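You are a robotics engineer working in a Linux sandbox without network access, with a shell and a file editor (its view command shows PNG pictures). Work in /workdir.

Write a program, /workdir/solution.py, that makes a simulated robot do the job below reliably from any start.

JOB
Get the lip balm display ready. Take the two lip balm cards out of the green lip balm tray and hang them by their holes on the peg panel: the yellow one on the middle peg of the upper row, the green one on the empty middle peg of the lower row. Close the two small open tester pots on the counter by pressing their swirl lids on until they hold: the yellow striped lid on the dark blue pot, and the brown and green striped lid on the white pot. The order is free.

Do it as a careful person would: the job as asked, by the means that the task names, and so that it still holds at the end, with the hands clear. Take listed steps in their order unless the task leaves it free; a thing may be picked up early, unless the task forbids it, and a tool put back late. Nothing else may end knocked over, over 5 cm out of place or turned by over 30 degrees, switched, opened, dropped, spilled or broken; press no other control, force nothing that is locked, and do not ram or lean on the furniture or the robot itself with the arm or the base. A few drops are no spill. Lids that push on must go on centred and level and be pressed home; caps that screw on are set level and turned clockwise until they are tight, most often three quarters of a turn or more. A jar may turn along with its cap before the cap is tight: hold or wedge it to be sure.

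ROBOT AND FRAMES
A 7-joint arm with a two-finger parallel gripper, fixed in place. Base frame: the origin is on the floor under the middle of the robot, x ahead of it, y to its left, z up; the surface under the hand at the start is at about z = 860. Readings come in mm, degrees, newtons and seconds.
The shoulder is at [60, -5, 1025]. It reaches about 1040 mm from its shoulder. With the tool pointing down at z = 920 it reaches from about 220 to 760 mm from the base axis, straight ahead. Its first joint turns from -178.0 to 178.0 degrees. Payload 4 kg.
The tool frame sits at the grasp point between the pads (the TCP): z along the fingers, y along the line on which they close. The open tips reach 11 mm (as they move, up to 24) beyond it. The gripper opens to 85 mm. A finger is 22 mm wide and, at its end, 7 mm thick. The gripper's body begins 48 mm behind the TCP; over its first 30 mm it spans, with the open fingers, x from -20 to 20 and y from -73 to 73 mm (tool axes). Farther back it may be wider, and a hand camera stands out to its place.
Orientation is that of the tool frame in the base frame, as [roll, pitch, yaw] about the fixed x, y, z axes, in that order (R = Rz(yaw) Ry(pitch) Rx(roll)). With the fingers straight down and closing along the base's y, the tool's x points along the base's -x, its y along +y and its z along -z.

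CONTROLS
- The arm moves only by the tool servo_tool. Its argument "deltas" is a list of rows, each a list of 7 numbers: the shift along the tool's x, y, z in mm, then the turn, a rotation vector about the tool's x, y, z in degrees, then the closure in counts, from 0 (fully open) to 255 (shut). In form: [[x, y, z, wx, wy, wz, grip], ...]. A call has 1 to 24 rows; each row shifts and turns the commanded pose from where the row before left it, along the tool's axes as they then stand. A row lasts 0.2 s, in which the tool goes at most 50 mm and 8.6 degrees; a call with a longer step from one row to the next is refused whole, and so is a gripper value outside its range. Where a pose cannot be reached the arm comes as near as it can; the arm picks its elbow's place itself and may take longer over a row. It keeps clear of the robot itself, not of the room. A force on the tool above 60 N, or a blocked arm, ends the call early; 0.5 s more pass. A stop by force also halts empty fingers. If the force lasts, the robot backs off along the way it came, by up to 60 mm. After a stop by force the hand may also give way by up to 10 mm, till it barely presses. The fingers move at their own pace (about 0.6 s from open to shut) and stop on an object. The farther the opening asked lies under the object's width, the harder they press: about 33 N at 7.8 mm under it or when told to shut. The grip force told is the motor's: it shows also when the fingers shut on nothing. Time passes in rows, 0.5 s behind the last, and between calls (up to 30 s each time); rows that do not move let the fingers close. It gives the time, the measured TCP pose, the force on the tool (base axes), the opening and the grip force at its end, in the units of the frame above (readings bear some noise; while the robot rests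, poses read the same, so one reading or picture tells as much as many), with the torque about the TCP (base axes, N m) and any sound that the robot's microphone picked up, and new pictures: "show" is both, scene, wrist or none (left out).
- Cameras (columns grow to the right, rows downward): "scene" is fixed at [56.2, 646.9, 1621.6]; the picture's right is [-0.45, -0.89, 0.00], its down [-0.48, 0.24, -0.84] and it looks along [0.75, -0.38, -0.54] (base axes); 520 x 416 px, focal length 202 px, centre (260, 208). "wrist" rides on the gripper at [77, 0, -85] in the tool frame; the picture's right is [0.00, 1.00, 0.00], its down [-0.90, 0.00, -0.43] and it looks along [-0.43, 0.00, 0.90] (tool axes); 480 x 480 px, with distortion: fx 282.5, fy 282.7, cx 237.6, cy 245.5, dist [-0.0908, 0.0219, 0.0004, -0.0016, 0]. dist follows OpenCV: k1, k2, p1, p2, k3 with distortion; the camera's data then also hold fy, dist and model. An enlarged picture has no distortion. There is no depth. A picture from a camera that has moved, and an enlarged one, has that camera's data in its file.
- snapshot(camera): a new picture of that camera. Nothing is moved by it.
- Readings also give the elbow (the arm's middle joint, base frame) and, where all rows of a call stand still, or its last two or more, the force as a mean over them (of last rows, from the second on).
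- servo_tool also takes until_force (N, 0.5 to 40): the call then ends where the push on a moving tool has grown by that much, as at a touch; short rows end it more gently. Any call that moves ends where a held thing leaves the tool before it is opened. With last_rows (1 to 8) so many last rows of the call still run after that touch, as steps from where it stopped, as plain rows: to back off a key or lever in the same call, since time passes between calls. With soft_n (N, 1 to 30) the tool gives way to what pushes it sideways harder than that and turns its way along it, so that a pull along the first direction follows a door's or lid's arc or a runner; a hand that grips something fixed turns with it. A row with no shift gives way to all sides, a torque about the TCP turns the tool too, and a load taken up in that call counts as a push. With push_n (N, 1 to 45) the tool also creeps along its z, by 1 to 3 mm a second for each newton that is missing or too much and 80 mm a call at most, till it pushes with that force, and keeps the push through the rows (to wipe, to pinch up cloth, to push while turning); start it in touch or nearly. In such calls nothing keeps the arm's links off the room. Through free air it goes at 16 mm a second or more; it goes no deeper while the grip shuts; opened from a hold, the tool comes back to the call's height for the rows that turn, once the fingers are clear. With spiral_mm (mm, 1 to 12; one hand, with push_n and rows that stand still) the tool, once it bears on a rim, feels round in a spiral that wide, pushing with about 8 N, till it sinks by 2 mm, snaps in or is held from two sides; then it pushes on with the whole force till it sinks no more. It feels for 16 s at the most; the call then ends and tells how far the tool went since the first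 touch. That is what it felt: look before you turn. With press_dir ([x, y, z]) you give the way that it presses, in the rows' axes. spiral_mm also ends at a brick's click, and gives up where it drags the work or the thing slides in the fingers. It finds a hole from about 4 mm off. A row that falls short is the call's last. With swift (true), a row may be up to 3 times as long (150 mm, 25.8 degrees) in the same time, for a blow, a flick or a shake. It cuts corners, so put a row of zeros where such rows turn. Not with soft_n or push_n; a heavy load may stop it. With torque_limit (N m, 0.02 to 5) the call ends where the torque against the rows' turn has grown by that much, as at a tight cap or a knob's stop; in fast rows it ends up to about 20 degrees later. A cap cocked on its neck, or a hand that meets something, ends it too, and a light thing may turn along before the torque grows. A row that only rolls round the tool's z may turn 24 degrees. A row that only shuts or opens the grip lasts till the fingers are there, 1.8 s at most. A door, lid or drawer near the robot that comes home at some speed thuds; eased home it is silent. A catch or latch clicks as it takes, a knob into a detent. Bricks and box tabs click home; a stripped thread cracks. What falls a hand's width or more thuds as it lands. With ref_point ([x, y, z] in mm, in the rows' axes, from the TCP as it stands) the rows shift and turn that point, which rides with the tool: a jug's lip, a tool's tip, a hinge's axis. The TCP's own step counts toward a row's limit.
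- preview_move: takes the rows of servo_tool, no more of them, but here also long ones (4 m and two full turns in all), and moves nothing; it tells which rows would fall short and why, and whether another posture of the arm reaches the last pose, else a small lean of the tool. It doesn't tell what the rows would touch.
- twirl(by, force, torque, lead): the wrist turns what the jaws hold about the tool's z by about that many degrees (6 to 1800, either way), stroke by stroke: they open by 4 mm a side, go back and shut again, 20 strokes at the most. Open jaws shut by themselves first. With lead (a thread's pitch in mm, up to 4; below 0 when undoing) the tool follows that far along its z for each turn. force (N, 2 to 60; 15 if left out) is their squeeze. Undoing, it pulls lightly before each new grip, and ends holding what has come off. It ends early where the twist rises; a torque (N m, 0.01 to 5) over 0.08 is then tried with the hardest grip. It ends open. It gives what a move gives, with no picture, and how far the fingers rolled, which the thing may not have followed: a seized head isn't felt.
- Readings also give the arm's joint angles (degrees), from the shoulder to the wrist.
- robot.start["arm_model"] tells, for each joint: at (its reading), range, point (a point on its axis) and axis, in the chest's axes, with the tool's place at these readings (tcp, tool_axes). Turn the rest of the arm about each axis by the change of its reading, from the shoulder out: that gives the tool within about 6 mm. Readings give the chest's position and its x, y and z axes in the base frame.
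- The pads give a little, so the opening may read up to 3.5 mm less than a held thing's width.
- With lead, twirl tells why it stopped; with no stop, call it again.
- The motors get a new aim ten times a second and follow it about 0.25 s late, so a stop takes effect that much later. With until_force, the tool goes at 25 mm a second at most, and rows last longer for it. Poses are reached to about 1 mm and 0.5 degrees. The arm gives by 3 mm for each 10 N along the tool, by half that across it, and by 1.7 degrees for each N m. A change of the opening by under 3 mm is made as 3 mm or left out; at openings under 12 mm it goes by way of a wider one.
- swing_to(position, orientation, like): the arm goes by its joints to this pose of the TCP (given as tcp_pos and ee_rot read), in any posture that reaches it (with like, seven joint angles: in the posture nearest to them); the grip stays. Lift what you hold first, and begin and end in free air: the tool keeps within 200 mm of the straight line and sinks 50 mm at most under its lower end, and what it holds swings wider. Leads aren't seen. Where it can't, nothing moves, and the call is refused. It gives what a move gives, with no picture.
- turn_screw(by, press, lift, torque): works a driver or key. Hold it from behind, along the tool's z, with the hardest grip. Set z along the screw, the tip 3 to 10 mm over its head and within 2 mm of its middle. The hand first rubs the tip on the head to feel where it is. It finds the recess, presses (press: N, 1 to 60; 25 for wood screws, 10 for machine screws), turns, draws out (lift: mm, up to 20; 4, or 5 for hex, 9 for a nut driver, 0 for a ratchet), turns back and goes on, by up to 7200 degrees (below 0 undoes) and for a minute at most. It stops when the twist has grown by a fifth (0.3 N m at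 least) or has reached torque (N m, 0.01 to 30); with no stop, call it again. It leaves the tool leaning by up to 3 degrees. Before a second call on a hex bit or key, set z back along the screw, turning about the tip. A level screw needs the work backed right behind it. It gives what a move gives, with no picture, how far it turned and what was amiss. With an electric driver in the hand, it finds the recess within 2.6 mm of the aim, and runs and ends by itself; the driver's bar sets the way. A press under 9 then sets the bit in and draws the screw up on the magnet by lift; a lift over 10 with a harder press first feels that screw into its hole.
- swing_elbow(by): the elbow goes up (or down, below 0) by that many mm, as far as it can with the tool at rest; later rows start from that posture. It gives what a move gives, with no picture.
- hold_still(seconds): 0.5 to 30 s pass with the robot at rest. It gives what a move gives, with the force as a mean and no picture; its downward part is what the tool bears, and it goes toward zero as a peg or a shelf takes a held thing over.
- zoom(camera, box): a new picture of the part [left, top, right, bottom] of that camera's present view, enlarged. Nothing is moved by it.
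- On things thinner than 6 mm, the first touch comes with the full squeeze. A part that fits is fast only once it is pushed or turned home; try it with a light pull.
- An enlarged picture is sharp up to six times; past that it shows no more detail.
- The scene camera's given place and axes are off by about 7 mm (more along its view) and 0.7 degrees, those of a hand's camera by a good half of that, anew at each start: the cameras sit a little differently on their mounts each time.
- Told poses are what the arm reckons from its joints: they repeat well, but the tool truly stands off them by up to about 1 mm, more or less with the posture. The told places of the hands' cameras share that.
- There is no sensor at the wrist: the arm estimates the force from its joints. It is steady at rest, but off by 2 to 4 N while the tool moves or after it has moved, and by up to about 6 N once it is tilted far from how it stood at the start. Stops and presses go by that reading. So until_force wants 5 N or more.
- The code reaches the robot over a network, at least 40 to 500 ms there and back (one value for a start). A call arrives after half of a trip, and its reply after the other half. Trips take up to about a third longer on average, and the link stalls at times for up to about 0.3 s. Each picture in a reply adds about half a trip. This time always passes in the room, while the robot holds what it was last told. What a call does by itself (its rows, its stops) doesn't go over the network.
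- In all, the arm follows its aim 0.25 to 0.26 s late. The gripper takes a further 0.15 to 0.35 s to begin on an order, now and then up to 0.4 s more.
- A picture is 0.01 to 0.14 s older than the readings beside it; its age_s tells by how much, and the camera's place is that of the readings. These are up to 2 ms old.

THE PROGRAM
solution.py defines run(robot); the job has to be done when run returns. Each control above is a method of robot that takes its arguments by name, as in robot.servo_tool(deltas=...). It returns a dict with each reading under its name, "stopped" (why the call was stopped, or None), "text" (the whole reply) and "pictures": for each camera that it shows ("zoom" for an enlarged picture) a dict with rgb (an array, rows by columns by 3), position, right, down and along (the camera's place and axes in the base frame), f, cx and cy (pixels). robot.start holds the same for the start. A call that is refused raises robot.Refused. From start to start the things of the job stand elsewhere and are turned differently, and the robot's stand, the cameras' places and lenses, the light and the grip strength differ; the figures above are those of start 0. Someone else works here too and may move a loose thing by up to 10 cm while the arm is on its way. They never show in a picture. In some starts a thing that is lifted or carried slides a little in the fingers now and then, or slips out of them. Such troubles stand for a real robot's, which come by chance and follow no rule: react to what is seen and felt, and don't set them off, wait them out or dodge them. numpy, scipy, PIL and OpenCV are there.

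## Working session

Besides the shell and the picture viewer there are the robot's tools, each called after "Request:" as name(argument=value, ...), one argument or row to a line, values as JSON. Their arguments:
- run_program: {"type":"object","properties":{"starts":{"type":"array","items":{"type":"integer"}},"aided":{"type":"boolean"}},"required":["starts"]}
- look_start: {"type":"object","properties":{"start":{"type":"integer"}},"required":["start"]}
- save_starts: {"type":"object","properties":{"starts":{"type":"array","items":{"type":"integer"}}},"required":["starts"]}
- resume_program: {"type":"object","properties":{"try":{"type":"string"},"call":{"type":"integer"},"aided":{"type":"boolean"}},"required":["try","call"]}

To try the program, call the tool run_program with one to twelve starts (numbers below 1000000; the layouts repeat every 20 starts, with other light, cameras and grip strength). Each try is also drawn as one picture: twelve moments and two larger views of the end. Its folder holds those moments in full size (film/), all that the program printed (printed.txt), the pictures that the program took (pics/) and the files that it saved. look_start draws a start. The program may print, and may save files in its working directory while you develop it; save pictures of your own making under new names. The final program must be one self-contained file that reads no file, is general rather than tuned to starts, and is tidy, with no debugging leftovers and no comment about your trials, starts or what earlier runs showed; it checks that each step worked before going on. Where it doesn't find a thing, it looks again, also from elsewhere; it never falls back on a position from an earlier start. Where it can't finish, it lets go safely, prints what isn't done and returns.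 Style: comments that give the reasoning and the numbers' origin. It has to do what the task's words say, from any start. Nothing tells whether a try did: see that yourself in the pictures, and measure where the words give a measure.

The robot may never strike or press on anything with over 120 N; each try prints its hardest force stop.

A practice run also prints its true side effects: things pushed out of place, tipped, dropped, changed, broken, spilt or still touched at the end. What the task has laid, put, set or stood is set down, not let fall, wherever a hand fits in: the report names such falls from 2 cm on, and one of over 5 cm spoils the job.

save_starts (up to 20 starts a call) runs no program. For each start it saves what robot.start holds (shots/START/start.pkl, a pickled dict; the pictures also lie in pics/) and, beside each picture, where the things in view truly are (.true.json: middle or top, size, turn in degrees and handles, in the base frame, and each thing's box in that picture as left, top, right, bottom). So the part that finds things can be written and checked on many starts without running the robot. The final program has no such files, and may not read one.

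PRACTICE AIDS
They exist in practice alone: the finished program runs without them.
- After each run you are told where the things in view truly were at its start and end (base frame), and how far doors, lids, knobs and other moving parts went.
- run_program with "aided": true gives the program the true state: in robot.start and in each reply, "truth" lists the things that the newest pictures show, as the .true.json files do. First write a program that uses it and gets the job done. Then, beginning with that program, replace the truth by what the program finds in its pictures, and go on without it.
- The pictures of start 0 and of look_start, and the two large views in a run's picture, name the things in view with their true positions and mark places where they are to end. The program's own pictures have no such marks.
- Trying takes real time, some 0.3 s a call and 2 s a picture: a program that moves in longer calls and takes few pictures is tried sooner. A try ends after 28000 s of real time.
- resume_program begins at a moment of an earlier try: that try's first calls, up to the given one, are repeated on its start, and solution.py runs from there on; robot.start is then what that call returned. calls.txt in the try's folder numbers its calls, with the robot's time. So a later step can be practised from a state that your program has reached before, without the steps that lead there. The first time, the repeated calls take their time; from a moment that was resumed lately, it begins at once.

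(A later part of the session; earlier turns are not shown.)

View /workdir/v/a.png

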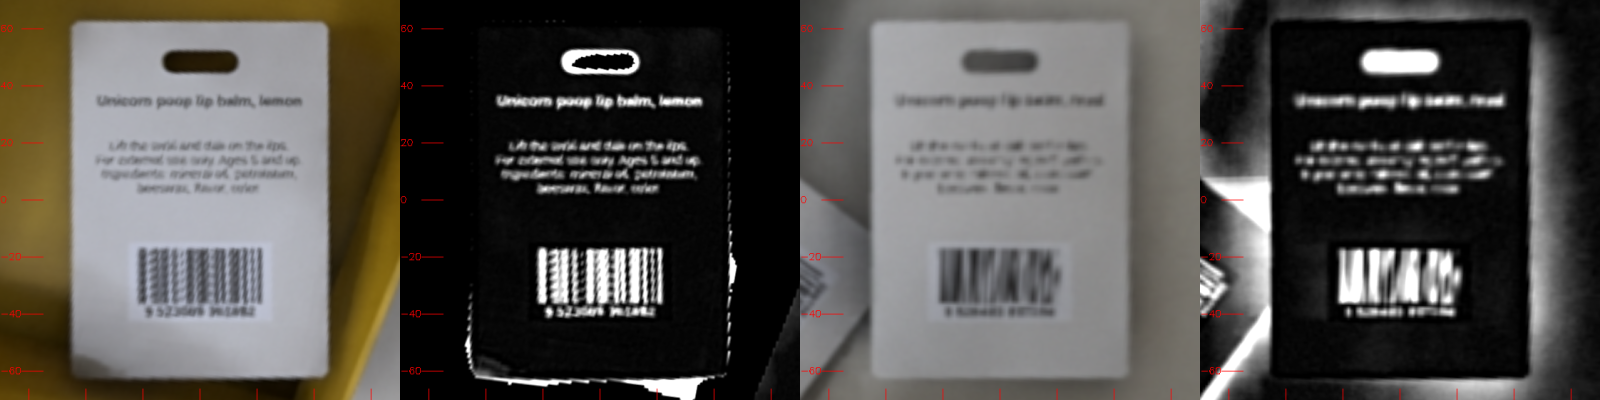

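```bash
cd /workdir && ls && wc -l src/*.py && cat build.sh && cat src/a_head.py src/b_view.py
```

```text
aided.py
build.sh
dev.py
dev_tail.py
e1.py
e2.py
e3.py
exp_common.py
kin.py
lg.sh
lib0.py
mont.py
old
pics
runs
shots
show.py
solution.py
src
st.py
start0
summ.py
t1.py
t10.py
t11.py
t12.py
t13.py
t14.py
t15.py
t16.py
t17.py
t18.py
t19.py
t2.py
t3.py
t4.py
t5.py
t6.py
t7.py
t8.py
t9.py
t_common.py
v
x1.py
x2.py
x3.py
x4.py
x5.py
x6.py
x7.py
   86 src/a_head.py
  283 src/b_view.py
   88 src/c_round.py
  104 src/d_card.py
  189 src/e_arm.py
  143 src/f_station.py
  245 src/g_hang.py
  219 src/h_close.py
   37 src/i_run.py
 1394 total
#!/bin/bash
# dev build; optional extra file(s)
cd /workdir; cat src/[a-i]_*.py dev_tail.py "$@" > solution.py; python -m pyflakes solution.py 2>/dev/null | grep -v "multiple imports\|redefinition\|inject\|imported but" ; python -c "import ast;ast.parse(open('solution.py').read())"
import warnings
from collections import namedtuple
from contextlib import suppress
from itertools import product

import cv2
import numpy as np
from scipy import ndimage
from scipy.spatial.transform import Rotation

COUNTER = 860.0
UP = np.array([0.0, 0.0, 1.0])


# ---------------------------------------------------------------- geometry

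def turn(axis, degrees):
    return Rotation.from_euler(axis, degrees, degrees=True).as_matrix()


def heading(vector):
    return float(np.degrees(np.arctan2(vector[1], vector[0])))


def length(vector):
    return float(np.linalg.norm(vector))


def angle_between(first, second):
    return float(np.degrees(np.arctan2(length(np.cross(first, second)), first @ second)))


def apart(places, distance):
    """The places without those that lie near an earlier one."""
    kept = []
    for place in places:
        if all(length((place - other)[:2]) > distance for other in kept):
            kept.append(place)
    return kept


class Pose(namedtuple("Pose", "p R")):
    """A frame: its origin p and its axes, the columns of R."""

    def at(self, points):
        """Points given in this frame, in the frame around it."""
        return np.asarray(points, float) @ self.R.T + self.p

    def __mul__(self, inner):
        return Pose(self.at(inner.p), self.R @ inner.R)

    def inverse(self):
        return Pose(-self.R.T @ self.p, self.R.T)

    def shifted(self, offset):
        return Pose(self.p + offset, self.R)

    def backed(self, distance):
        return self.shifted(-distance * self.R[:, 2])

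    def changed(self, step):
        """Shifted by step[:3] and turned by step[3:], both in its own axes."""
        spin = Rotation.from_rotvec(step[3:], degrees=True).as_matrix()
        return Pose(self.at(step[:3]), self.R @ spin)

    def step_to(self, other):
        spin = Rotation.from_matrix(self.R.T @ other.R).as_rotvec(degrees=True)
        return np.r_[self.R.T @ (other.p - self.p), spin]


def upright(point, yaw=0.0):
    return Pose(np.array(point, float), turn("z", yaw))


ORIGIN = upright([0, 0, 0])


def hand_axes(yaw, pitch=0.0):
    """Fingers down with the camera towards yaw, then raised that way by pitch."""
    return turn("z", yaw) @ turn("y", -pitch) @ np.diag([1.0, -1.0, -1.0])


def tool_pose(reply):
    axes = Rotation.from_euler("xyz", reply["ee_rot"], degrees=True).as_matrix()
    return Pose(np.array(reply["tcp_pos"], float), axes)


# ---------------------------------------------------------------- pictures

class View:
    """A wrist picture with its camera. Colours are relative to the counter's."""

    def __init__(self, picture, mount=ORIGIN, mount_error=ORIGIN, white=200.0, opening=np.inf):
        self.opening = opening
        self.rgb = (picture["rgb"] / white).astype(np.float32)
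        axes = np.column_stack([picture["right"], picture["down"], picture["along"]])
        told = Pose(np.array(picture["position"], float), axes)
        self.tool = told * mount.inverse()
        self.camera = told * mount_error
        self.focal = np.array([picture["f"], picture.get("fy", picture["f"])])
        self.centre = np.array([picture["cx"], picture["cy"]])
        self.dist = np.array(picture.get("dist", np.zeros(5)), float)

    def local(self, points):
        return (np.asarray(points, float) - self.camera.p) @ self.camera.R

    def pixels(self, points):
        local = self.local(points)
        depth = np.maximum(local[..., 2], 1.0)
        # Far outside the picture the lens polynomial means nothing.
        x, y = np.clip(local[..., 0] / depth, -2, 2), np.clip(local[..., 1] / depth, -2, 2)
        k1, k2, p1, p2, k3 = self.dist
        r2 = x * x + y * y
        gain = 1 + r2 * (k1 + r2 * (k2 + r2 * k3))
        bent = np.stack([x * gain + 2 * p1 * x * y + p2 * (r2 + 2 * x * x),
                         y * gain + 2 * p2 * x * y + p1 * (r2 + 2 * y * y)], -1)
        return bent * self.focal + self.centre

    def rays(self, pixels):
        matrix = np.array([[self.focal[0], 0, self.centre[0]],
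                           [0, self.focal[1], self.centre[1]], [0, 0, 1]])
        flat = cv2.undistortPoints(np.array(pixels, float).reshape(-1, 1, 2), matrix, self.dist)
        return np.c_[flat[:, 0], np.ones(len(flat))] @ self.camera.R.T

    def shows(self, points):
        """Which points lie in the picture and are not hidden by the gripper."""
        x, y, z = np.moveaxis(self.local(points), -1, 0)
        pixels = self.pixels(points)
        inside = np.all((pixels > 2) & (pixels < np.array(self.rgb.shape[1::-1]) - 3), -1) & (z > 1)
        # The finger tips, 115 to 130 mm from the lens, rise the higher in the picture
        # the more they are shut; the palm fills its bottom.
        above = y < np.interp(self.opening, [30, 60, 85], [0.08, 0.11, 0.17]) * z
        between = (np.abs(x) < self.opening / 2 / 130 * z) & (y < 0.55 * z)
        return inside & (above | between)

    def colours(self, points):
        return sample(self.rgb, self.pixels(points))


def sample(image, pixels):
    """An image's values at any array of pixel places."""
    count = pixels.size // 2
    rows = np.resize(pixels.astype(np.float32), (count // 1024 + 1, 1024, 2))
    values = cv2.remap(image, rows, None, cv2.INTER_LINEAR, borderMode=cv2.BORDER_REPLICATE)
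    return values.reshape(-1, *image.shape[2:])[:count].reshape(pixels.shape[:-1] + image.shape[2:])


# An outline is an array of points on a thing's edges, each with a second point
# 1 mm farther along the edge.

def line(start, end, spacing=4.0):
    start, end = np.array(start, float), np.array(end, float)
    size = length(end - start)
    points = np.linspace(start, end, max(2, int(size / spacing) + 1))
    return np.stack([points, points + (end - start) / size], 1)


def arc(centre, radius, first=0, last=360, spacing=10):
    angles = np.radians(np.arange(first + spacing / 2, last, spacing))
    out = np.c_[np.cos(angles), np.sin(angles), 0 * angles]
    points = centre + radius * out
    return np.stack([points, points + np.cross(UP, out)], 1)


def mirrored(*parts):
    """The outlines together with their mirror images in the plane y = 0."""
    half = np.concatenate(parts)
    return np.concatenate([half, half * [1, -1, 1]])


def across(view, edges):
    """Where edges lie in a picture, their normals there, and pixels per mm."""
    pixels = view.pixels(edges)
    along = pixels[:, 1] - pixels[:, 0]
    along /= np.linalg.norm(along, axis=1, keepdims=True) + 1e-9
    scale = view.focal[0] / np.maximum(view.local(edges[:, 0])[:, 2], 1.0)
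    return pixels[:, 0], along[:, ::-1] * [1, -1], scale


def contrast(view, pixels, normals, scale, gap=0.12):
    """The colour step between gap mm on either side of edges, over about 1 mm along them."""
    along = normals[..., ::-1] * [1, -1] * np.maximum(0.4 * scale, 1.0)[..., None]
    gap = normals * np.maximum(gap * scale, 1.0)[..., None]
    step = sum(sample(view.rgb, pixels + k * along + gap) - sample(view.rgb, pixels + k * along - gap)
               for k in (-1, 0, 1))
    return np.linalg.norm(step, axis=-1) / 3


def edge_scores(views, outline, pose, offsets, clear, gap):
    """How much contrast an outline lies on at each of these offsets."""
    edges = pose.at(outline)
    score = np.zeros(len(offsets))
    for view in views:
        shown = edges[view.shows(edges[:, 0])]
        if len(shown):
            _, normals, scale = across(view, shown)
            steps = contrast(view, view.pixels(shown[:, 0] + offsets[:, None]), normals, scale, gap)
            score += np.tanh(steps / clear).sum(1)
    return score


def slide_outline(views, outline, pose, offsets, clear=0.1, gap=0.12):
    """The pose shifted by that offset at which the outline lies on most contrast."""
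    return pose.shifted(offsets[np.argmax(edge_scores(views, outline, pose, offsets, clear, gap))])


def grid(*axes):
    """All combinations of the given x, y and z values."""
    return np.stack(np.meshgrid(*axes, indexing="ij"), -1).reshape(-1, len(axes)).astype(float)


def span(reach, spacing):
    count = int(round(reach / spacing))
    return np.arange(-count, count + 1) * spacing


def fit_outline(views, outline, pose, spread, reaches, clear=0.1):
    """Move an outline onto the edges nearby, searching less far each time.

    spread tells how far the pose may be off in each of its six freedoms (0 holds
    one fixed), clear the contrast of a good edge. Returns the pose and the share
    of the outline in view that ends on an edge.
    """
    spread = np.array(spread, float)
    free, step, support = spread > 0, np.zeros(6), 0.0
    for reach in reaches:
        found = []
        for view in views:
            edges = pose.changed(step).at(outline)
            shown = view.shows(edges[:, 0])
            if shown.sum() < 4:
                continue
            pixels, normals, scale = across(view, edges[shown])
            reach_px = np.maximum(reach * scale, 2.0)
            shifts = np.linspace(-1, 1, 41)[:, None] * reach_px
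            steps = contrast(view, pixels + shifts[..., None] * normals, normals, scale)
            best = np.argmax(steps * (1 - 0.5 * (shifts / reach_px) ** 2), 0)
            peak = steps[best, np.arange(len(best))]
            # The middle of the peak's upper part is steadier than its top.
            near = np.abs(np.arange(41)[:, None] - best) <= 10
            mass = np.maximum(steps - 0.6 * peak, 0) * near + 1e-9
            shift = (mass * shifts).sum(0) / mass.sum(0)
            found.append((view, outline[shown, 0], pixels + shift[:, None] * normals,
                          normals / reach_px[:, None], np.minimum(peak / clear, 1.0)))
        if not found:
            return pose, 0.0
        weights = np.concatenate([item[-1] for item in found])

        def misses(step):
            moved = pose.changed(step)
            return np.concatenate([((view.pixels(moved.at(points)) - hits) * normals).sum(1)
                                   for view, points, hits, normals, _ in found])

        for _ in range(4):
            miss = misses(step)
            slopes = np.column_stack([(misses(step + 0.01 * unit) - miss) / 0.01 for unit in np.eye(6)[free]])
            trust = weights / (0.25 ** 2 + miss ** 2)
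            normal = slopes.T @ (slopes * trust[:, None]) + np.diag(spread[free] ** -2)
            step[free] -= np.linalg.solve(normal, slopes.T @ (trust * miss) + step[free] / spread[free] ** 2)
        support = float(np.mean((np.abs(misses(step)) < 0.35) & (weights > 0.5)))
    return pose.changed(step), support


# The open fingers as the wrist camera sees them: the end of each pad with its
# rounded corner, and its lower edge (tool axes).
FINGERS = mirrored(line([10.0, 43.5, 9.5], [10.0, 48.0, 9.5], 0.5),
                   line([7.0, 42.5, 11.0], [-5.0, 42.5, 11.0], 1.5),
                   line([-11.0, 42.5, 2.0], [-11.0, 42.5, -14.0], 2.0))


def find_mount_error(pictures, mount):
    """How the camera is shifted and rolled on its mount, seen from the open fingers.

    The fingers are the same in all pictures, so keeping each pixel's brightest
    value leaves them dark on a light ground.
    """
    view = View(dict(pictures[0], rgb=np.max([p["rgb"] for p in pictures], 0)), mount)
    fingers = mount.inverse().at(FINGERS)
    offsets = grid(span(9, 0.6), span(9, 0.6), span(15, 1.5)) @ view.camera.R.T
    pose = slide_outline([view], fingers, view.camera, offsets, 0.5)
    pose, support = fit_outline([view], fingers, pose, [3, 3, 3, 0, 0, 1], (1.5, 1.0, 0.8), 0.15)
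    return pose.inverse() * view.camera if support > 0.5 else ORIGIN


def find_white(pictures):
    """The counter's colour: of all light things it is the least warm large one."""
    rgb = np.concatenate([p["rgb"][:280].reshape(-1, 3) for p in pictures]).astype(float)
    # Overexposed pixels have lost their colour.
    rgb = rgb[rgb.max(1) < 250]
    light = rgb[rgb.sum(1) > 0.75 * np.percentile(rgb.sum(1), 90)]
    coolness = light[:, 2] / light[:, 0]
    return np.median(light[coolness >= np.percentile(coolness, 75)], 0)


# Glare adds grey, so colours are told apart by differences, not by ratios.

def yellowness(rgb):
    """Counts the brown tray and the beige floor as nothing."""
    red, green, blue = np.moveaxis(rgb, -1, 0)
    return green - blue - np.abs(red - green)


def lemonness(rgb):
    """The yellow card holds 0.35 times as much blue as red, the yellow returns bin only 0.2."""
    return np.minimum(yellowness(rgb), 2.5 * (rgb[..., 2] - 0.23 * rgb[..., 0]))


def greenness(rgb):
    return rgb[..., 1] - rgb[..., 0]


def brightness(rgb):
    return rgb.mean(-1)


def tint(rgb):
    return rgb.max(-1) - rgb.min(-1)


def plan(view, height, spacing, centre=None, reach=450):
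    """A picture redrawn as a level map: its points, their colours, which are in view."""
    if centre is None:
        ray = view.rays([[view.centre[0], 0.7 * view.centre[1]]])[0]
        centre = view.camera.p + ray * (height - view.camera.p[2]) / min(ray[2], -0.3)
    steps = span(reach, spacing)
    points = grid(centre[0] + steps, centre[1] + steps, [height]).reshape(len(steps), len(steps), 3)
    return points, view.colours(points), view.shows(points)


def peaks(score, least, apart):
    """Indices of a map's local peaks, best first."""
    top = (score == ndimage.maximum_filter(score, apart)) & (score > least)
    return sorted(map(tuple, np.argwhere(top)), key=lambda index: -score[index])


class Pattern:
    """Points of a thing where a colour measure is high, and others where it is low.

    The measure is cut off at full, so that a match scores 1 at best in any light.
    A flat thing's pattern shows only on the side that it is facing.
    """

    def __init__(self, measure, full, high, low, facing=(0, 0, 0)):
        self.facing = np.array(facing)
        self.measure = lambda rgb: np.clip(measure(rgb) / full, 0, 1) - 0.5
        self.points = np.concatenate([high, low])
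        self.weights = np.r_[np.full(len(high), 1 / len(high)), np.full(len(low), -1 / len(low))]

    def patches(self, view, height, size):
        """Places at one height where the measure is high over about size mm, with their scores."""
        points, rgb, shown = plan(view, height, size / 10)
        score = cv2.GaussianBlur(((self.measure(rgb) + 0.5) * shown).astype(np.float32), (0, 0), 5)
        return [(float(score[index]), points[index]) for index in peaks(score, 0.3, 15)]

    def match(self, views, pose, spread, rounds=12, count=400):
        """The best pose near a given one and its score, by ever narrower random trials."""
        chance = np.random.default_rng(0)
        maps = [cv2.GaussianBlur(self.measure(view.rgb).astype(np.float32), (0, 0), 1.0) for view in views]
        steps = chance.normal(size=(4 * count, 6)) * spread
        for _ in range(rounds):
            spins = Rotation.from_rotvec(steps[:, 3:], degrees=True).as_matrix()
            points = pose.at(self.points @ spins.transpose(0, 2, 1) + steps[:, None, :3])
            faces = spins @ self.facing @ pose.R.T
            scores = np.mean([(sample(values, view.pixels(points)) * view.shows(points)) @ self.weights
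                              * (faces @ (view.camera.p - pose.p) >= 0) for view, values in zip(views, maps)], 0)
            best = steps[np.argsort(-scores)[:count // 10]]
            mixes = chance.integers(len(best), size=(3, count))
            steps = np.r_[best, best[mixes[0] // 2] + 0.6 * (best[mixes[1]] - best[mixes[2]])]
        return pose.changed(best[0]), float(scores.max())
```

```bash
cd /workdir && cat src/c_round.py src/d_card.py
```

```text
# ---------------------------------------------------------------- lids and pots

Round = namedtuple("Round", "name is_lid")
YELLOW_LID = Round("yellow lid", True)
GREEN_LID = Round("brown and green lid", True)
BLUE_POT = Round("dark blue pot", False)
WHITE_POT = Round("white pot", False)


def spot_round_things(view):
    """For each lid and pot, the places in a wide picture that look like it, with scores."""
    spacing = 2.0
    points, rgb, shown = plan(view, COUNTER + 10, spacing)
    rgb = cv2.GaussianBlur(rgb, (0, 0), 0.6)

    def ring(radius):
        shifts = arc(np.zeros(3), radius / spacing, spacing=45)[:, 0, :2]
        return np.array([cv2.warpAffine(rgb, np.array([[1, 0, x], [0, 1, y]]), rgb.shape[:2])
                         for x, y in shifts])

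    # They stand on bare counter, whose shade and tinge vary a little; colours count relative to it.
    ground = np.maximum(np.median(ring(29), 0), 0.55)
    shade = brightness(ground)[..., None]
    ground = np.clip(ground, 0.95 * shade, 1.05 * shade)
    core, band, wall, rim, shadow, around = (ring(radius) / ground for radius in (6, 9.5, 13, 15.5, 19, 29))
    body = (core + band + wall) / 3
    light = np.minimum(brightness(core), brightness(around))
    spoilt = 2 * tint(around) + np.maximum(0.8 - brightness(around), 0)
    spoilt += 0.1 * spoilt.mean(0)
    scores = {
        YELLOW_LID: 0.22 - np.abs(yellowness(body) - 0.22) - spoilt,
        GREEN_LID: np.maximum(greenness(body), 0) + 0.2 * (1 - brightness(body)) - spoilt
        - 0.3 * np.abs(brightness(core) - brightness(band)),
        BLUE_POT: light - np.minimum(brightness(wall), brightness(rim)) - tint(core) - spoilt,
        WHITE_POT: np.minimum(light, brightness(wall) + 0.05) - brightness(shadow) - 0.2 * (tint(body) + spoilt),
    }
    spots = {}
    for kind, by_direction in scores.items():
        # Two of the eight directions may be spoilt by a neighbour or by the counter's edge.
        score = np.where(shown, np.sort(by_direction, 0)[2:5].mean(0), -1)
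        spots[kind] = [(float(score[index]), points[index] - 10 * UP) for index in peaks(score, 0.02, 15)[:8]]
    return spots


# Their frames stand on the counter, x towards the camera, which sees the near half of
# each ring. A lid is widest 2.3 mm over its rim. A pot's rings are its foot, its
# shoulder, its neck and the balm in it.
LID_EDGES = arc([0, 0, 2.3], 16.1, -100, 100, 5)
POT_WALL = np.concatenate([arc([0, 0, 0.3], 15.9, -80, 80, 5), arc([0, 0, 8.0], 15.9, -100, 100, 5)])
POT_EDGES = np.concatenate([POT_WALL, arc([0, 0, 12.1], 12.5), arc([0, 0, 12.3], 11.0)])


def fit_round(view, edges, place, reach):
    """Where a lid or pot stands within reach of a place, and its share of matched edges."""
    pose = upright(place, heading(view.camera.p - place))
    for far, spacing in ((reach, 0.8), (1.2, 0.3)):
        offsets = grid(span(far, spacing), span(far, spacing), [0])
        pose = slide_outline([view], edges, pose, offsets, 0.15, 0.6 * spacing)
    pose, support = fit_outline([view], edges, pose, [2, 2, 0, 0, 0, 0], (1.0, 0.6), 0.04)
    return pose.p, support


def identify_round(view, place):
    """Which lid or pot stands there, by its stripes and the colours of flank and middle."""
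    pose = upright(place, heading(view.camera.p - place))
    flank = view.colours(pose.at(arc([0, 0, 7], 14.5, -80, 80)[:, 0])).mean(0)
    middle = view.colours(pose.at(grid(span(5, 1), span(5, 1), [15]))).mean(0)
    cone = view.colours(pose.at([arc([0, 0, 27 - 1.5 * radius], radius)[:, 0] for radius in range(4, 14)]))
    # From ring to ring a swirl changes by about 0.3, a stain, coin or key by under 0.1.
    striped = np.median(np.linalg.norm(np.diff(cone, axis=0), axis=-1).mean(0)) > 0.15
    if striped and yellowness(flank) > 0.1:
        return YELLOW_LID
    if striped and greenness(middle) > 0.04:
        return GREEN_LID
    if brightness(middle) > 0.65 and yellowness(flank) < 0.1:
        return WHITE_POT if brightness(flank) > 0.7 * brightness(middle) else BLUE_POT
    return None


# A lid that has fallen over rests on its swirl, its axis 130 degrees from upright and
# the middle of its underside 19.7 mm high. That pose's frame has x towards the lid's tip.
TIPPED = Pose(np.array([0, 0, 19.7]), turn("y", 130))
TIPPED_LID = Pattern(
    lambda rgb: tint(rgb) + np.maximum(0.55 - brightness(rgb), 0), 0.25,
    TIPPED.at(np.concatenate([arc([0, 0, height], radius, spacing=spacing)[:, 0] for height, radius, spacing in
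                              ((0.5, 7, 45), (2.3, 15, 10), (8, 12.5, 20), (14, 8.5, 30), (20, 4.5, 45))])),
    TIPPED.at(arc([0, 0, 2.3], 19, 60, 300)[:, 0]))


# ---------------------------------------------------------------- cards and pegs

# A card's frame: origin in the middle of its printed face, x towards the slot, z out
# of the face. The card measures 125 by 90 mm, its slot 8.3 by 27.4 mm.
SLOT = np.array([48.6, 0.0, 0.0])
SLOT_EDGES = mirrored(line([52.75, 1, 0], [52.75, 9, 0], 2), line([44.45, 1, 0], [44.45, 9, 0], 2),
                      arc([48.6, 9.55, 0], 4.15, 0, 180, 30))
CARD_EDGES = np.concatenate([SLOT_EDGES, mirrored(line([-5, 45, 0], [58, 45, 0], 3),
                                                  line([62.5, 1.5, 0], [62.5, 41, 0], 3))])
# The fingers hide the foot of a held card.
WHOLE_CARD = np.concatenate([CARD_EDGES, mirrored(line([-58, 45, 0], [-9, 45, 0], 4),
                                                  line([-62.5, 2, 0], [-62.5, 41, 0], 4))])


def front_pattern(hue):
    """The card's colour along its rim, but not outside, in the slot or on the foot band."""
    inside = mirrored(line([-40, 41, 0], [58, 41, 0], 7), line([58, 3, 0], [58, 35, 0], 6),
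                      line([48, 19, 0], [48, 33, 0], 6), line([0, 33, 0], [24, 33, 0], 8))
    outside = mirrored(line([-40, 49, 0], [62, 49, 0], 7), line([66.5, 3, 0], [66.5, 42, 0], 6),
                       line([48.6, 1, 0], [48.6, 10, 0], 1.5), line([-55, 20, 0], [-55, 41, 0], 7))
    return Pattern(hue, 0.15, inside[:, 0], outside[:, 0], UP)


Card = namedtuple("Card", "name front drop")
YELLOW_CARD = Card("yellow card", front_pattern(lemonness), 0.0)
GREEN_CARD = Card("green card", front_pattern(greenness), 180.0)


def fit_card(views, pose, edges=WHOLE_CARD):
    return fit_outline(views, edges, pose, [3, 3, 5, 6, 6, 3], (4, 2, 1))


def search_card(card, views, place):
    """The card's pose near a place, however it lies or leans, and how well it matches (to 1)."""
    views = [view for view in views if view.shows(place)]
    if not views:
        return None, 0.0
    found = []
    for yaw in range(0, 360, 60):
        pose, score = card.front.match(views, upright(place, yaw), [20, 20, 20, 30, 30, 20], 16, 300)
        pose, support = fit_card(views, pose)
        found.append((pose, (score + support) / 2))
    return max(found, key=lambda fit: fit[1])


# The panel's frame: origin at the tip of the upper middle peg, x into the panel.
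# The green header, 700 by 100 mm, stands 136 mm behind that tip and 75 mm over it.
TIP_HEIGHT = 1367.4
HEADER = Pattern(
    greenness, 0.15,
    mirrored(line([136, 10, 84], [136, 330, 84], 40), line([136, 10, 166], [136, 330, 166], 40),
             line([136, 338, 85], [136, 338, 165], 10))[:, 0],
    mirrored(line([136, 10, 62], [136, 330, 62], 40), line([136, 10, 190], [136, 330, 190], 40),
             line([136, 365, 85], [136, 365, 165], 10))[:, 0])
HEADER_EDGES = mirrored(line([136, 10, 75], [136, 340, 75], 20), line([136, 10, 175], [136, 340, 175], 20),
                        line([136, 350, 80], [136, 350, 170], 5))

# A peg is a 4 mm rod whose last 13 mm are bent up by 35 degrees. The frame of its tip
# has z out of the end face and x upwards, just like a card that is ready to go on.
BEND = 35.0
TIP = Pose(np.zeros(3), turn("y", BEND - 90))
TIP_EDGES = np.concatenate([arc(np.zeros(3), 1.92, spacing=15),
                            line([1.9, 0, -3], [1.9, 0, -8], 2), line([-1.9, 0, -3], [-1.9, 0, -11], 2),
                            mirrored(line(*TIP.inverse().at([[15, 1.9, -7.4], [51, 1.9, -7.4]]), 4))])


def find_panel(view):
    """The panel's pose, from its header, and the share of the header that matches."""
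    blobs, _ = ndimage.label(greenness(view.rgb) > 0.12)
    largest = 1 + np.argmax(np.bincount(blobs.ravel(), minlength=2)[1:])
    if np.sum(blobs == largest) < 1000:
        return None, 0.0
    ray = view.rays([ndimage.center_of_mass(blobs == largest)[::-1]])[0]
    middle = view.camera.p + ray * (TIP_HEIGHT + 125 - view.camera.p[2]) / min(ray[2], -0.1)
    pose = upright([*middle[:2], TIP_HEIGHT], heading(view.tool.R[:, 2])) * upright([-136, 0, 0])
    pose, score = HEADER.match([view], pose, [50, 100, 0, 0, 0, 20], rounds=30)
    return fit_outline([view], HEADER_EDGES, pose, [20, 20, 0, 0, 0, 3], (25, 12, 6, 3), 0.15)[0], score


def find_tip(views, guess):
    """The place of a peg's tip, from enlarged pictures, and its share of matched edges.

    The guess is the panel's frame at the tip. The camera's aim is off by up to a degree,
    so each picture is fitted by itself and the lines of sight are then crossed.
    """
    def refine(rough):
        nearby = grid(span(1.5, 0.25), span(1.5, 0.25), [0]) @ rough.R.T
        weight, moment, supports = np.zeros((3, 3)), np.zeros(3), []
        for view in views:
            pose = slide_outline([view], TIP_EDGES, rough, nearby, 0.08, 0.25)
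            pose, support = fit_outline([view], TIP_EDGES, pose, [1, 1, 0, 0, 0, 1], (0.7, 0.6), 0.04)
            sight = (pose.p - view.camera.p) / length(pose.p - view.camera.p)
            sideways = np.eye(3) - np.outer(sight, sight)
            weight, moment = weight + sideways, moment + sideways @ pose.p
            supports.append(support)
        return np.linalg.solve(weight, moment), float(np.mean(supports))

    steps = span(16, 1.5), span(22, 0.75), span(7, 1)
    offsets = (grid(*steps) @ guess.R.T).reshape(*map(len, steps), 3)
    scores = edge_scores(views, TIP_EDGES, guess * TIP, offsets.reshape(-1, 3), 0.08, 0.7)
    return max((refine((guess * TIP).shifted(offsets[index]))
                for index in peaks(scores.reshape(offsets.shape[:3]), 0, 3)[:8]), key=lambda fit: fit[1])
```

```bash
cd /workdir && cat src/e_arm.py src/f_station.py
```

```text
# ---------------------------------------------------------------- the arm

class Failed(Exception):
    """A step did not work out; the text says why."""


class Slipped(Failed):
    """The held thing has left the fingers."""


# From the arm model: the shoulder's place and the lengths of upper arm, forearm and hand.
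SHOULDER = np.array([60.0, 0.0, 1025.0])
UPPER_ARM, FOREARM, HAND = 420.8, 314.4, 309.5


def bearing(point):
    return heading(point - SHOULDER)


def joints_for(pose):
    """Joint angles with the elbow up, or None where the arm cannot take that pose."""
    wrist = pose.at([0, 0, -HAND]) - SHOULDER
    reach = length(wrist)
    # The elbow joint's stops, at 2 and 145 degrees, with a margin.
    if not 252 < reach < 728:
        return None
    lean = np.degrees(np.arctan2(length(wrist[:2]), wrist[2]))
    upper, fore = (np.degrees(np.arccos((a * a + reach * reach - b * b) / (2 * a * reach)))
                   for a, b in ((UPPER_ARM, FOREARM), (FOREARM, UPPER_ARM)))
    hand = (turn("z", heading(wrist)) @ turn("y", lean + fore)).T @ pose.R @ turn("z", 180)
    roll, bend, spin = -heading(hand[:, 2]), angle_between(hand[:, 2], UP), heading(-hand[2])
    joints = np.array([heading(wrist), lean - upper, 0, upper + fore, roll, bend, spin])
    return joints if bend < 114 and abs(spin) < 172 else None


def opening_for(closure):
    return 85 - closure / 3


def closure_for(opening):
    return int(np.clip(3 * (85 - opening), 0, 255))


def finger_tips(opening):
    """How far the tips reach beyond the TCP; measured by touching the counter."""
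    return np.interp(opening, [32, 47, 68, 85], [23.5, 21.5, 17, 11])


def hand_boxes(opening):
    """Boxes around the hand, as lowest and highest corners in the tool's axes.

    From the tips back: pads, finger backs, links, knuckles, wrist and camera. Each box
    runs on behind the wrist, so that they also hold the way in.
    """
    half, tips = opening / 2, finger_tips(opening)
    high = np.array([[11, half + 8, tips], [14, half + 16, tips - 22], [20, half + 30, tips - 42],
                     [20, 60 + 0.15 * opening, -48], [45, 45, -78], [100, 35, -70]])
    low = np.c_[-high[:, :2], np.full(len(high), -HAND)]
    low[-1, 0] = 0
    return low, high


def around_base(angle, radius, height, pitch=0.0):
    """A pose of the hand that faces away from the shoulder."""
    return Pose(upright([*SHOULDER[:2], 0], angle).at([radius, 0, height]), hand_axes(angle, pitch))


def arc_between(start, goal, spacing=80):
    """Poses on a way round the base; the wrist turns through its middle, not its stop."""
    def polar(pose):
        angle = bearing(pose.p)
        spin = Rotation.from_matrix(hand_axes(angle).T @ pose.R).as_rotvec(degrees=True)
        return np.r_[angle, length((pose.p - SHOULDER)[:2]), pose.p[2], spin]

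    first, last = polar(start), polar(goal)
    count = 1 + int(max(length(goal.p - start.p) / spacing, length(last[3:] - first[3:]) / 45))
    return [around_base(*mix[:3]).changed(np.r_[0, 0, 0, mix[3:]])
            for mix in np.linspace(first, last, count + 1)[1:]]


class Arm:
    """Moves to poses in the base frame and takes pictures with the hand's camera."""

    def __init__(self, robot):
        self.robot, self.reply = robot, robot.start
        # Rows add up on the commanded pose, not on the measured one, so it is kept here.
        self.aim = self.pose
        self.closure, self.holding = 0, False
        self.picture = robot.start["pictures"]["wrist"]
        self.mount = self.pose.inverse() * View(self.picture).camera
        self.mount_error, self.white = ORIGIN, 200.0

    @property
    def pose(self):
        return tool_pose(self.reply)

    @property
    def heard(self):
        return self.reply.get("heard") or ""

    def check_hold(self):
        if self.holding and (self.reply["gripper_force"] < 1.5 or self.reply["grip_width"] < 15
                             or "left the tool" in (self.reply["stopped"] or "")):
            self.holding = False
            raise Slipped("it slipped out of the fingers")

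    def move(self, *goals, pace=45.0, touch=None):
        """Go straight from goal to goal, pace mm to a row. False if a touch ended it."""
        poses = [self.aim]
        for goal in goals:
            start, step = poses[-1], poses[-1].step_to(goal)
            count = 1 + int(max(length(step[:3]) / pace, length(step[3:]) / min(pace / 2, 8.0)))
            poses += [start.changed(step * k / count) for k in range(1, count + 1)]
        while len(poses) > 1:
            part, poses = poses[:25], poses[24:]
            rows = [[*map(float, a.step_to(b)), self.closure] for a, b in zip(part, part[1:])]
            self.reply = self.robot.servo_tool(deltas=rows, **({"until_force": touch} if touch else {}))
            self.aim, stopped = part[-1], self.reply["stopped"]
            if stopped and touch and "left the tool" not in stopped:
                # The command stays on its line, as far along as the tool has come.
                way = (part[-1].p - part[-2].p) / length(part[-1].p - part[-2].p)
                self.aim = self.aim.shifted(way * ((self.pose.p - self.aim.p) @ way))
            elif stopped or length(self.pose.p - self.aim.p) > 30:
                self.aim = self.pose
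                self.check_hold()
                raise Failed(f"the arm did not get through ({stopped or 'out of reach'})")
            self.check_hold()
            if stopped:
                return False
        return True

    def travel(self, goal, height=COUNTER + 130):
        """Go to a pose above all that stands on the counter; the returns bin is 85 mm high."""
        start, end = (pose.shifted(UP * max(0.0, height - pose.p[2])) for pose in (self.aim, goal))
        self.move(start, *arc_between(start, end), goal)

    def swing(self, goal):
        """Go by the joints, which also puts the elbow back up. For high poses only."""
        with warnings.catch_warnings(action="ignore"):
            angles = Rotation.from_matrix(goal.R).as_euler("xyz", degrees=True)
        try:
            self.reply = self.robot.swing_to(position=goal.p.tolist(), orientation=angles.tolist(),
                                             like=joints_for(goal).tolist())
            self.aim = self.pose if self.reply["stopped"] else goal
        except self.robot.Refused:
            self.travel(goal)

    def grip(self, closure):
        self.closure = closure
        self.reply = self.robot.servo_tool(deltas=[[0, 0, 0, 0, 0, 0, closure]])
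        self.check_hold()

    def take(self):
        self.holding = True
        self.grip(255)

    def let_go(self, closure):
        self.holding = False
        self.grip(closure)

    def withdraw(self):
        """Set down whatever is still held, open the fingers a little and draw them back."""
        with suppress(Failed):
            if self.holding:
                self.move(self.aim.shifted((COUNTER - self.aim.p[2]) * UP), pace=5, touch=6)
        self.let_go(min(self.closure, closure_for(max(self.reply["grip_width"] + 10, 52))))
        with suppress(Failed):
            self.move(self.aim.backed(60), pace=25)

    def view(self, picture):
        return View(picture, self.mount, self.mount_error, self.white, self.reply["grip_width"])

    def snapshot(self):
        return self.robot.snapshot(camera="wrist")["pictures"]["wrist"]

    def look(self):
        return self.view(self.snapshot())

    def zoom(self, point, size):
        """An enlarged picture, about size mm wide, around a point."""
        whole = self.view(self.picture)
        whole.camera = self.pose * self.mount * self.mount_error
        # An 80 pixel box is enlarged six times; a smaller one shows no more.
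        half = int(np.clip(size / 2 * whole.focal[0] / max(whole.local(point)[2], 50.0), 40, 200))
        u, v = np.clip(whole.pixels(point), half, np.array(whole.rgb.shape[1::-1]) - half).astype(int).tolist()
        reply = self.robot.zoom(camera="wrist", box=[u - half, v - half, u + half, v + half])
        return self.view(reply["pictures"]["zoom"])


# ---------------------------------------------------------------- the work place

def block(x, y, z, spacing=20):
    """Points that fill a box, given by its three ranges."""
    return grid(*(np.linspace(low, high, 1 + int(np.ceil((high - low) / spacing))) for low, high in (x, y, z)))


def rim(depth, width, front, back):
    """The upper edge of an open box, with the heights of its front and back walls."""
    x, y = depth / 2, width / 2
    return mirrored(line([-x, 3, front], [-x, y, front], 6), line([-x, y, front], [x, y, back], 6),
                    line([x, 3, back], [x, y, back], 6))


# Measured from pictures, in the panel's frame brought down to the counter: the price checker,
# its display, the shelves at the counter's left end, the back wall, the pegs, the cards on them.
FURNITURE = np.concatenate([
    block((-372, -60), (-447, -228), (30, 50)), block((-125, -50), (-450, -230), (180, 320)),
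    block((-330, 136), (395, 395), (0, 700)), block((136, 136), (-350, 395), (0, 680)),
    grid(np.arange(0, 136, 15), [-220, 0, 220], [320, 500]),
    block((45, 125), (175, 265), (200, 515)), block((45, 125), (-265, -175), (200, 515)),
    block((5, 125), (-45, 45), (380, 515))])
RIMS = {"tray": rim(150, 320, 25, 60), "bin": rim(200, 170, 85, 85)}


class Station:
    """What is known of the counter and the things on it, and the looking that tells it."""

    def __init__(self, arm):
        self.arm = arm
        pictures = []
        arm.let_go(0)
        for angle in (-35, 10, 55):
            arm.swing(around_base(angle, 385, 1220, 22))
            pictures.append(arm.snapshot())
        arm.mount_error, arm.white = find_mount_error(pictures, arm.mount), find_white(pictures)
        self.views, self.surveys = [arm.view(picture) for picture in pictures], 0
        self.panel, overview = self.find_panel()
        self.counter = self.panel.shifted((COUNTER - TIP_HEIGHT) * UP)
        self.boxes = self.find_boxes(self.views + [overview])
        self.places = {kind: place for kind in (YELLOW_LID, GREEN_LID, BLUE_POT, WHITE_POT)
                       for place in self.spots(kind, self.views)[:1]}

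    def find_panel(self):
        """Look over the top of the panel, first in the direction of the green card and tray."""
        spots = [spot for view in self.views for spot in GREEN_CARD.front.patches(view, COUNTER, 40)]
        ahead = bearing(max(spots, key=lambda spot: spot[0])[1]) - 15 if spots else 0.0
        for aside in (0, -25, 25, -50):
            self.arm.swing(around_base(ahead + aside, 500, 1600, 76))
            panel, score = find_panel(self.arm.look())
            if score > 0.6:
                self.arm.travel(panel * Pose(np.array([-240.0, 0, 220]), hand_axes(0, 72)))
                view = self.arm.look()
                panel, score = find_panel(view)
                if score > 0.85:
                    return panel, view
        raise Failed("the peg panel was not found")

    def find_boxes(self, views):
        """The poses of the tray and of the returns bin behind it, from their rims."""
        boxes, front = {}, -550.0
        for name, sideways in (("tray", (-30, 220)), ("bin", (-170, 50))):
            half = RIMS[name][:, 0, 0].max()
            offsets = block((front + half, 136 - half), sideways, (0, 0), 6) @ self.counter.R.T
            pose = slide_outline(views, RIMS[name][::3], self.counter, offsets, 0.4, 4.0)
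            boxes[name], support = fit_outline(views, RIMS[name], pose, [5, 5, 0, 0, 0, 3], (8, 4), 0.1)
            print(" walls", boxes[name].p, heading(boxes[name].R[:, 0]), support)
            front = min(self.counter.inverse().at(pose.p)[0] + half, -70.0)
        return boxes

    # -- room

    def within(self, place):
        """Whether a place is on the counter, left of the price checker or in front of it."""
        x, y, _ = self.counter.inverse().at(place)
        return -635 < x < 136 and y < 365 and y > (-500 if x < -380 else -225)

    def walls(self):
        return np.concatenate([pose.at(RIMS[name][:, 0] * [1, 1, share])
                               for name, pose in self.boxes.items() for share in (1, 0.7, 0.4)])

    def obstacles(self, but=()):
        rounds = [place + arc([0, 0, height], 16, spacing=45)[:, 0] for kind, place in self.places.items()
                  if kind not in but for height in ((13, 37) if kind.is_lid else (13,))]
        return np.concatenate([self.counter.at(FURNITURE), self.walls(), *rounds])

    def clearance(self, pose, opening, but=()):
        """How much room the hand has at a pose: under 0 where it collides or cannot get."""
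        if joints_for(pose) is None:
            return -np.inf
        low, high = hand_boxes(opening)
        points = pose.inverse().at(self.obstacles(but))
        points = points[np.abs(points[:, :2]).max(1) < 150, None]
        lowest = np.minimum(low * pose.R[2], high * pose.R[2]).sum(1) + pose.p[2] - COUNTER
        return np.maximum(low - points, points - high).max(-1).min(initial=lowest[1:].min())

    def free_places(self, near, radius, but=()):
        """Places with that much bare counter around them, the nearest first."""
        places = self.counter.at(block((radius - 615, -100), (-400, 350 - radius), (0, 0), 40))
        obstacles = self.obstacles(but)
        obstacles = obstacles[obstacles[:, 2] < COUNTER + 100, :2]
        free = [place for place in places if np.linalg.norm(obstacles - place[:2], axis=1).min() > radius]
        return sorted(free, key=lambda place: length(place - near))

    # -- looking

    def look_at(self, place, offset=(0, 0, 260)):
        """A picture of a place from an offset (outwards, left, up), or from as near as is safe."""
        camera = upright(np.r_[place[:2], COUNTER], bearing(place)).at(offset)
        inwards = self.counter.at([-400, 40, offset[2]]) - camera
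        for share in np.arange(0, 1, 0.08):
            eye = upright(camera + share * inwards, bearing(camera + share * inwards))
            ahead, left, up = eye.inverse().at(place)
            roll, slant = np.degrees(np.arctan2([left, ahead], [-up, np.hypot(left, up)]))
            # The camera looks 25 degrees farther down than the fingers point.
            for pitch in slant + np.array([28, 13, 0, 40]):
                axes = eye.R @ turn("x", roll) @ hand_axes(0, pitch)
                pose = Pose(eye.p - axes @ self.arm.mount.p, axes)
                if self.clearance(pose, 85) > 20:
                    self.arm.travel(pose)
                    return self.arm.look()
        raise Failed("there was no room to look for it")

    def survey(self):
        """New pictures of the whole work place, each time from elsewhere."""
        self.surveys += 1
        offset = (0, (0, 80, -80)[self.surveys % 3], 340)
        self.arm.let_go(0)
        self.views = [self.look_at(self.counter.at([x, y, 0]), offset)
                      for x, y in ((-100, -60), (-100, 180), (-480, 170), (-480, -170))]
        for name, pose in self.boxes.items():
            pose, support = fit_outline(self.views, RIMS[name], pose, [10, 10, 0, 0, 0, 3], (14, 8, 4), 0.1)
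            print(" walls", pose.p, heading(pose.R[:, 0]), support)
            if support > 0.45:
                self.boxes[name] = pose
        return self.views

    def spots(self, kind, views):
        """Places that look like a lid or pot of that kind, the likeliest first."""
        found = [spot for view in views for spot in spot_round_things(view)[kind] if self.within(spot[1])]
        return [place for _, place in sorted(found, key=lambda spot: -spot[0])]
```

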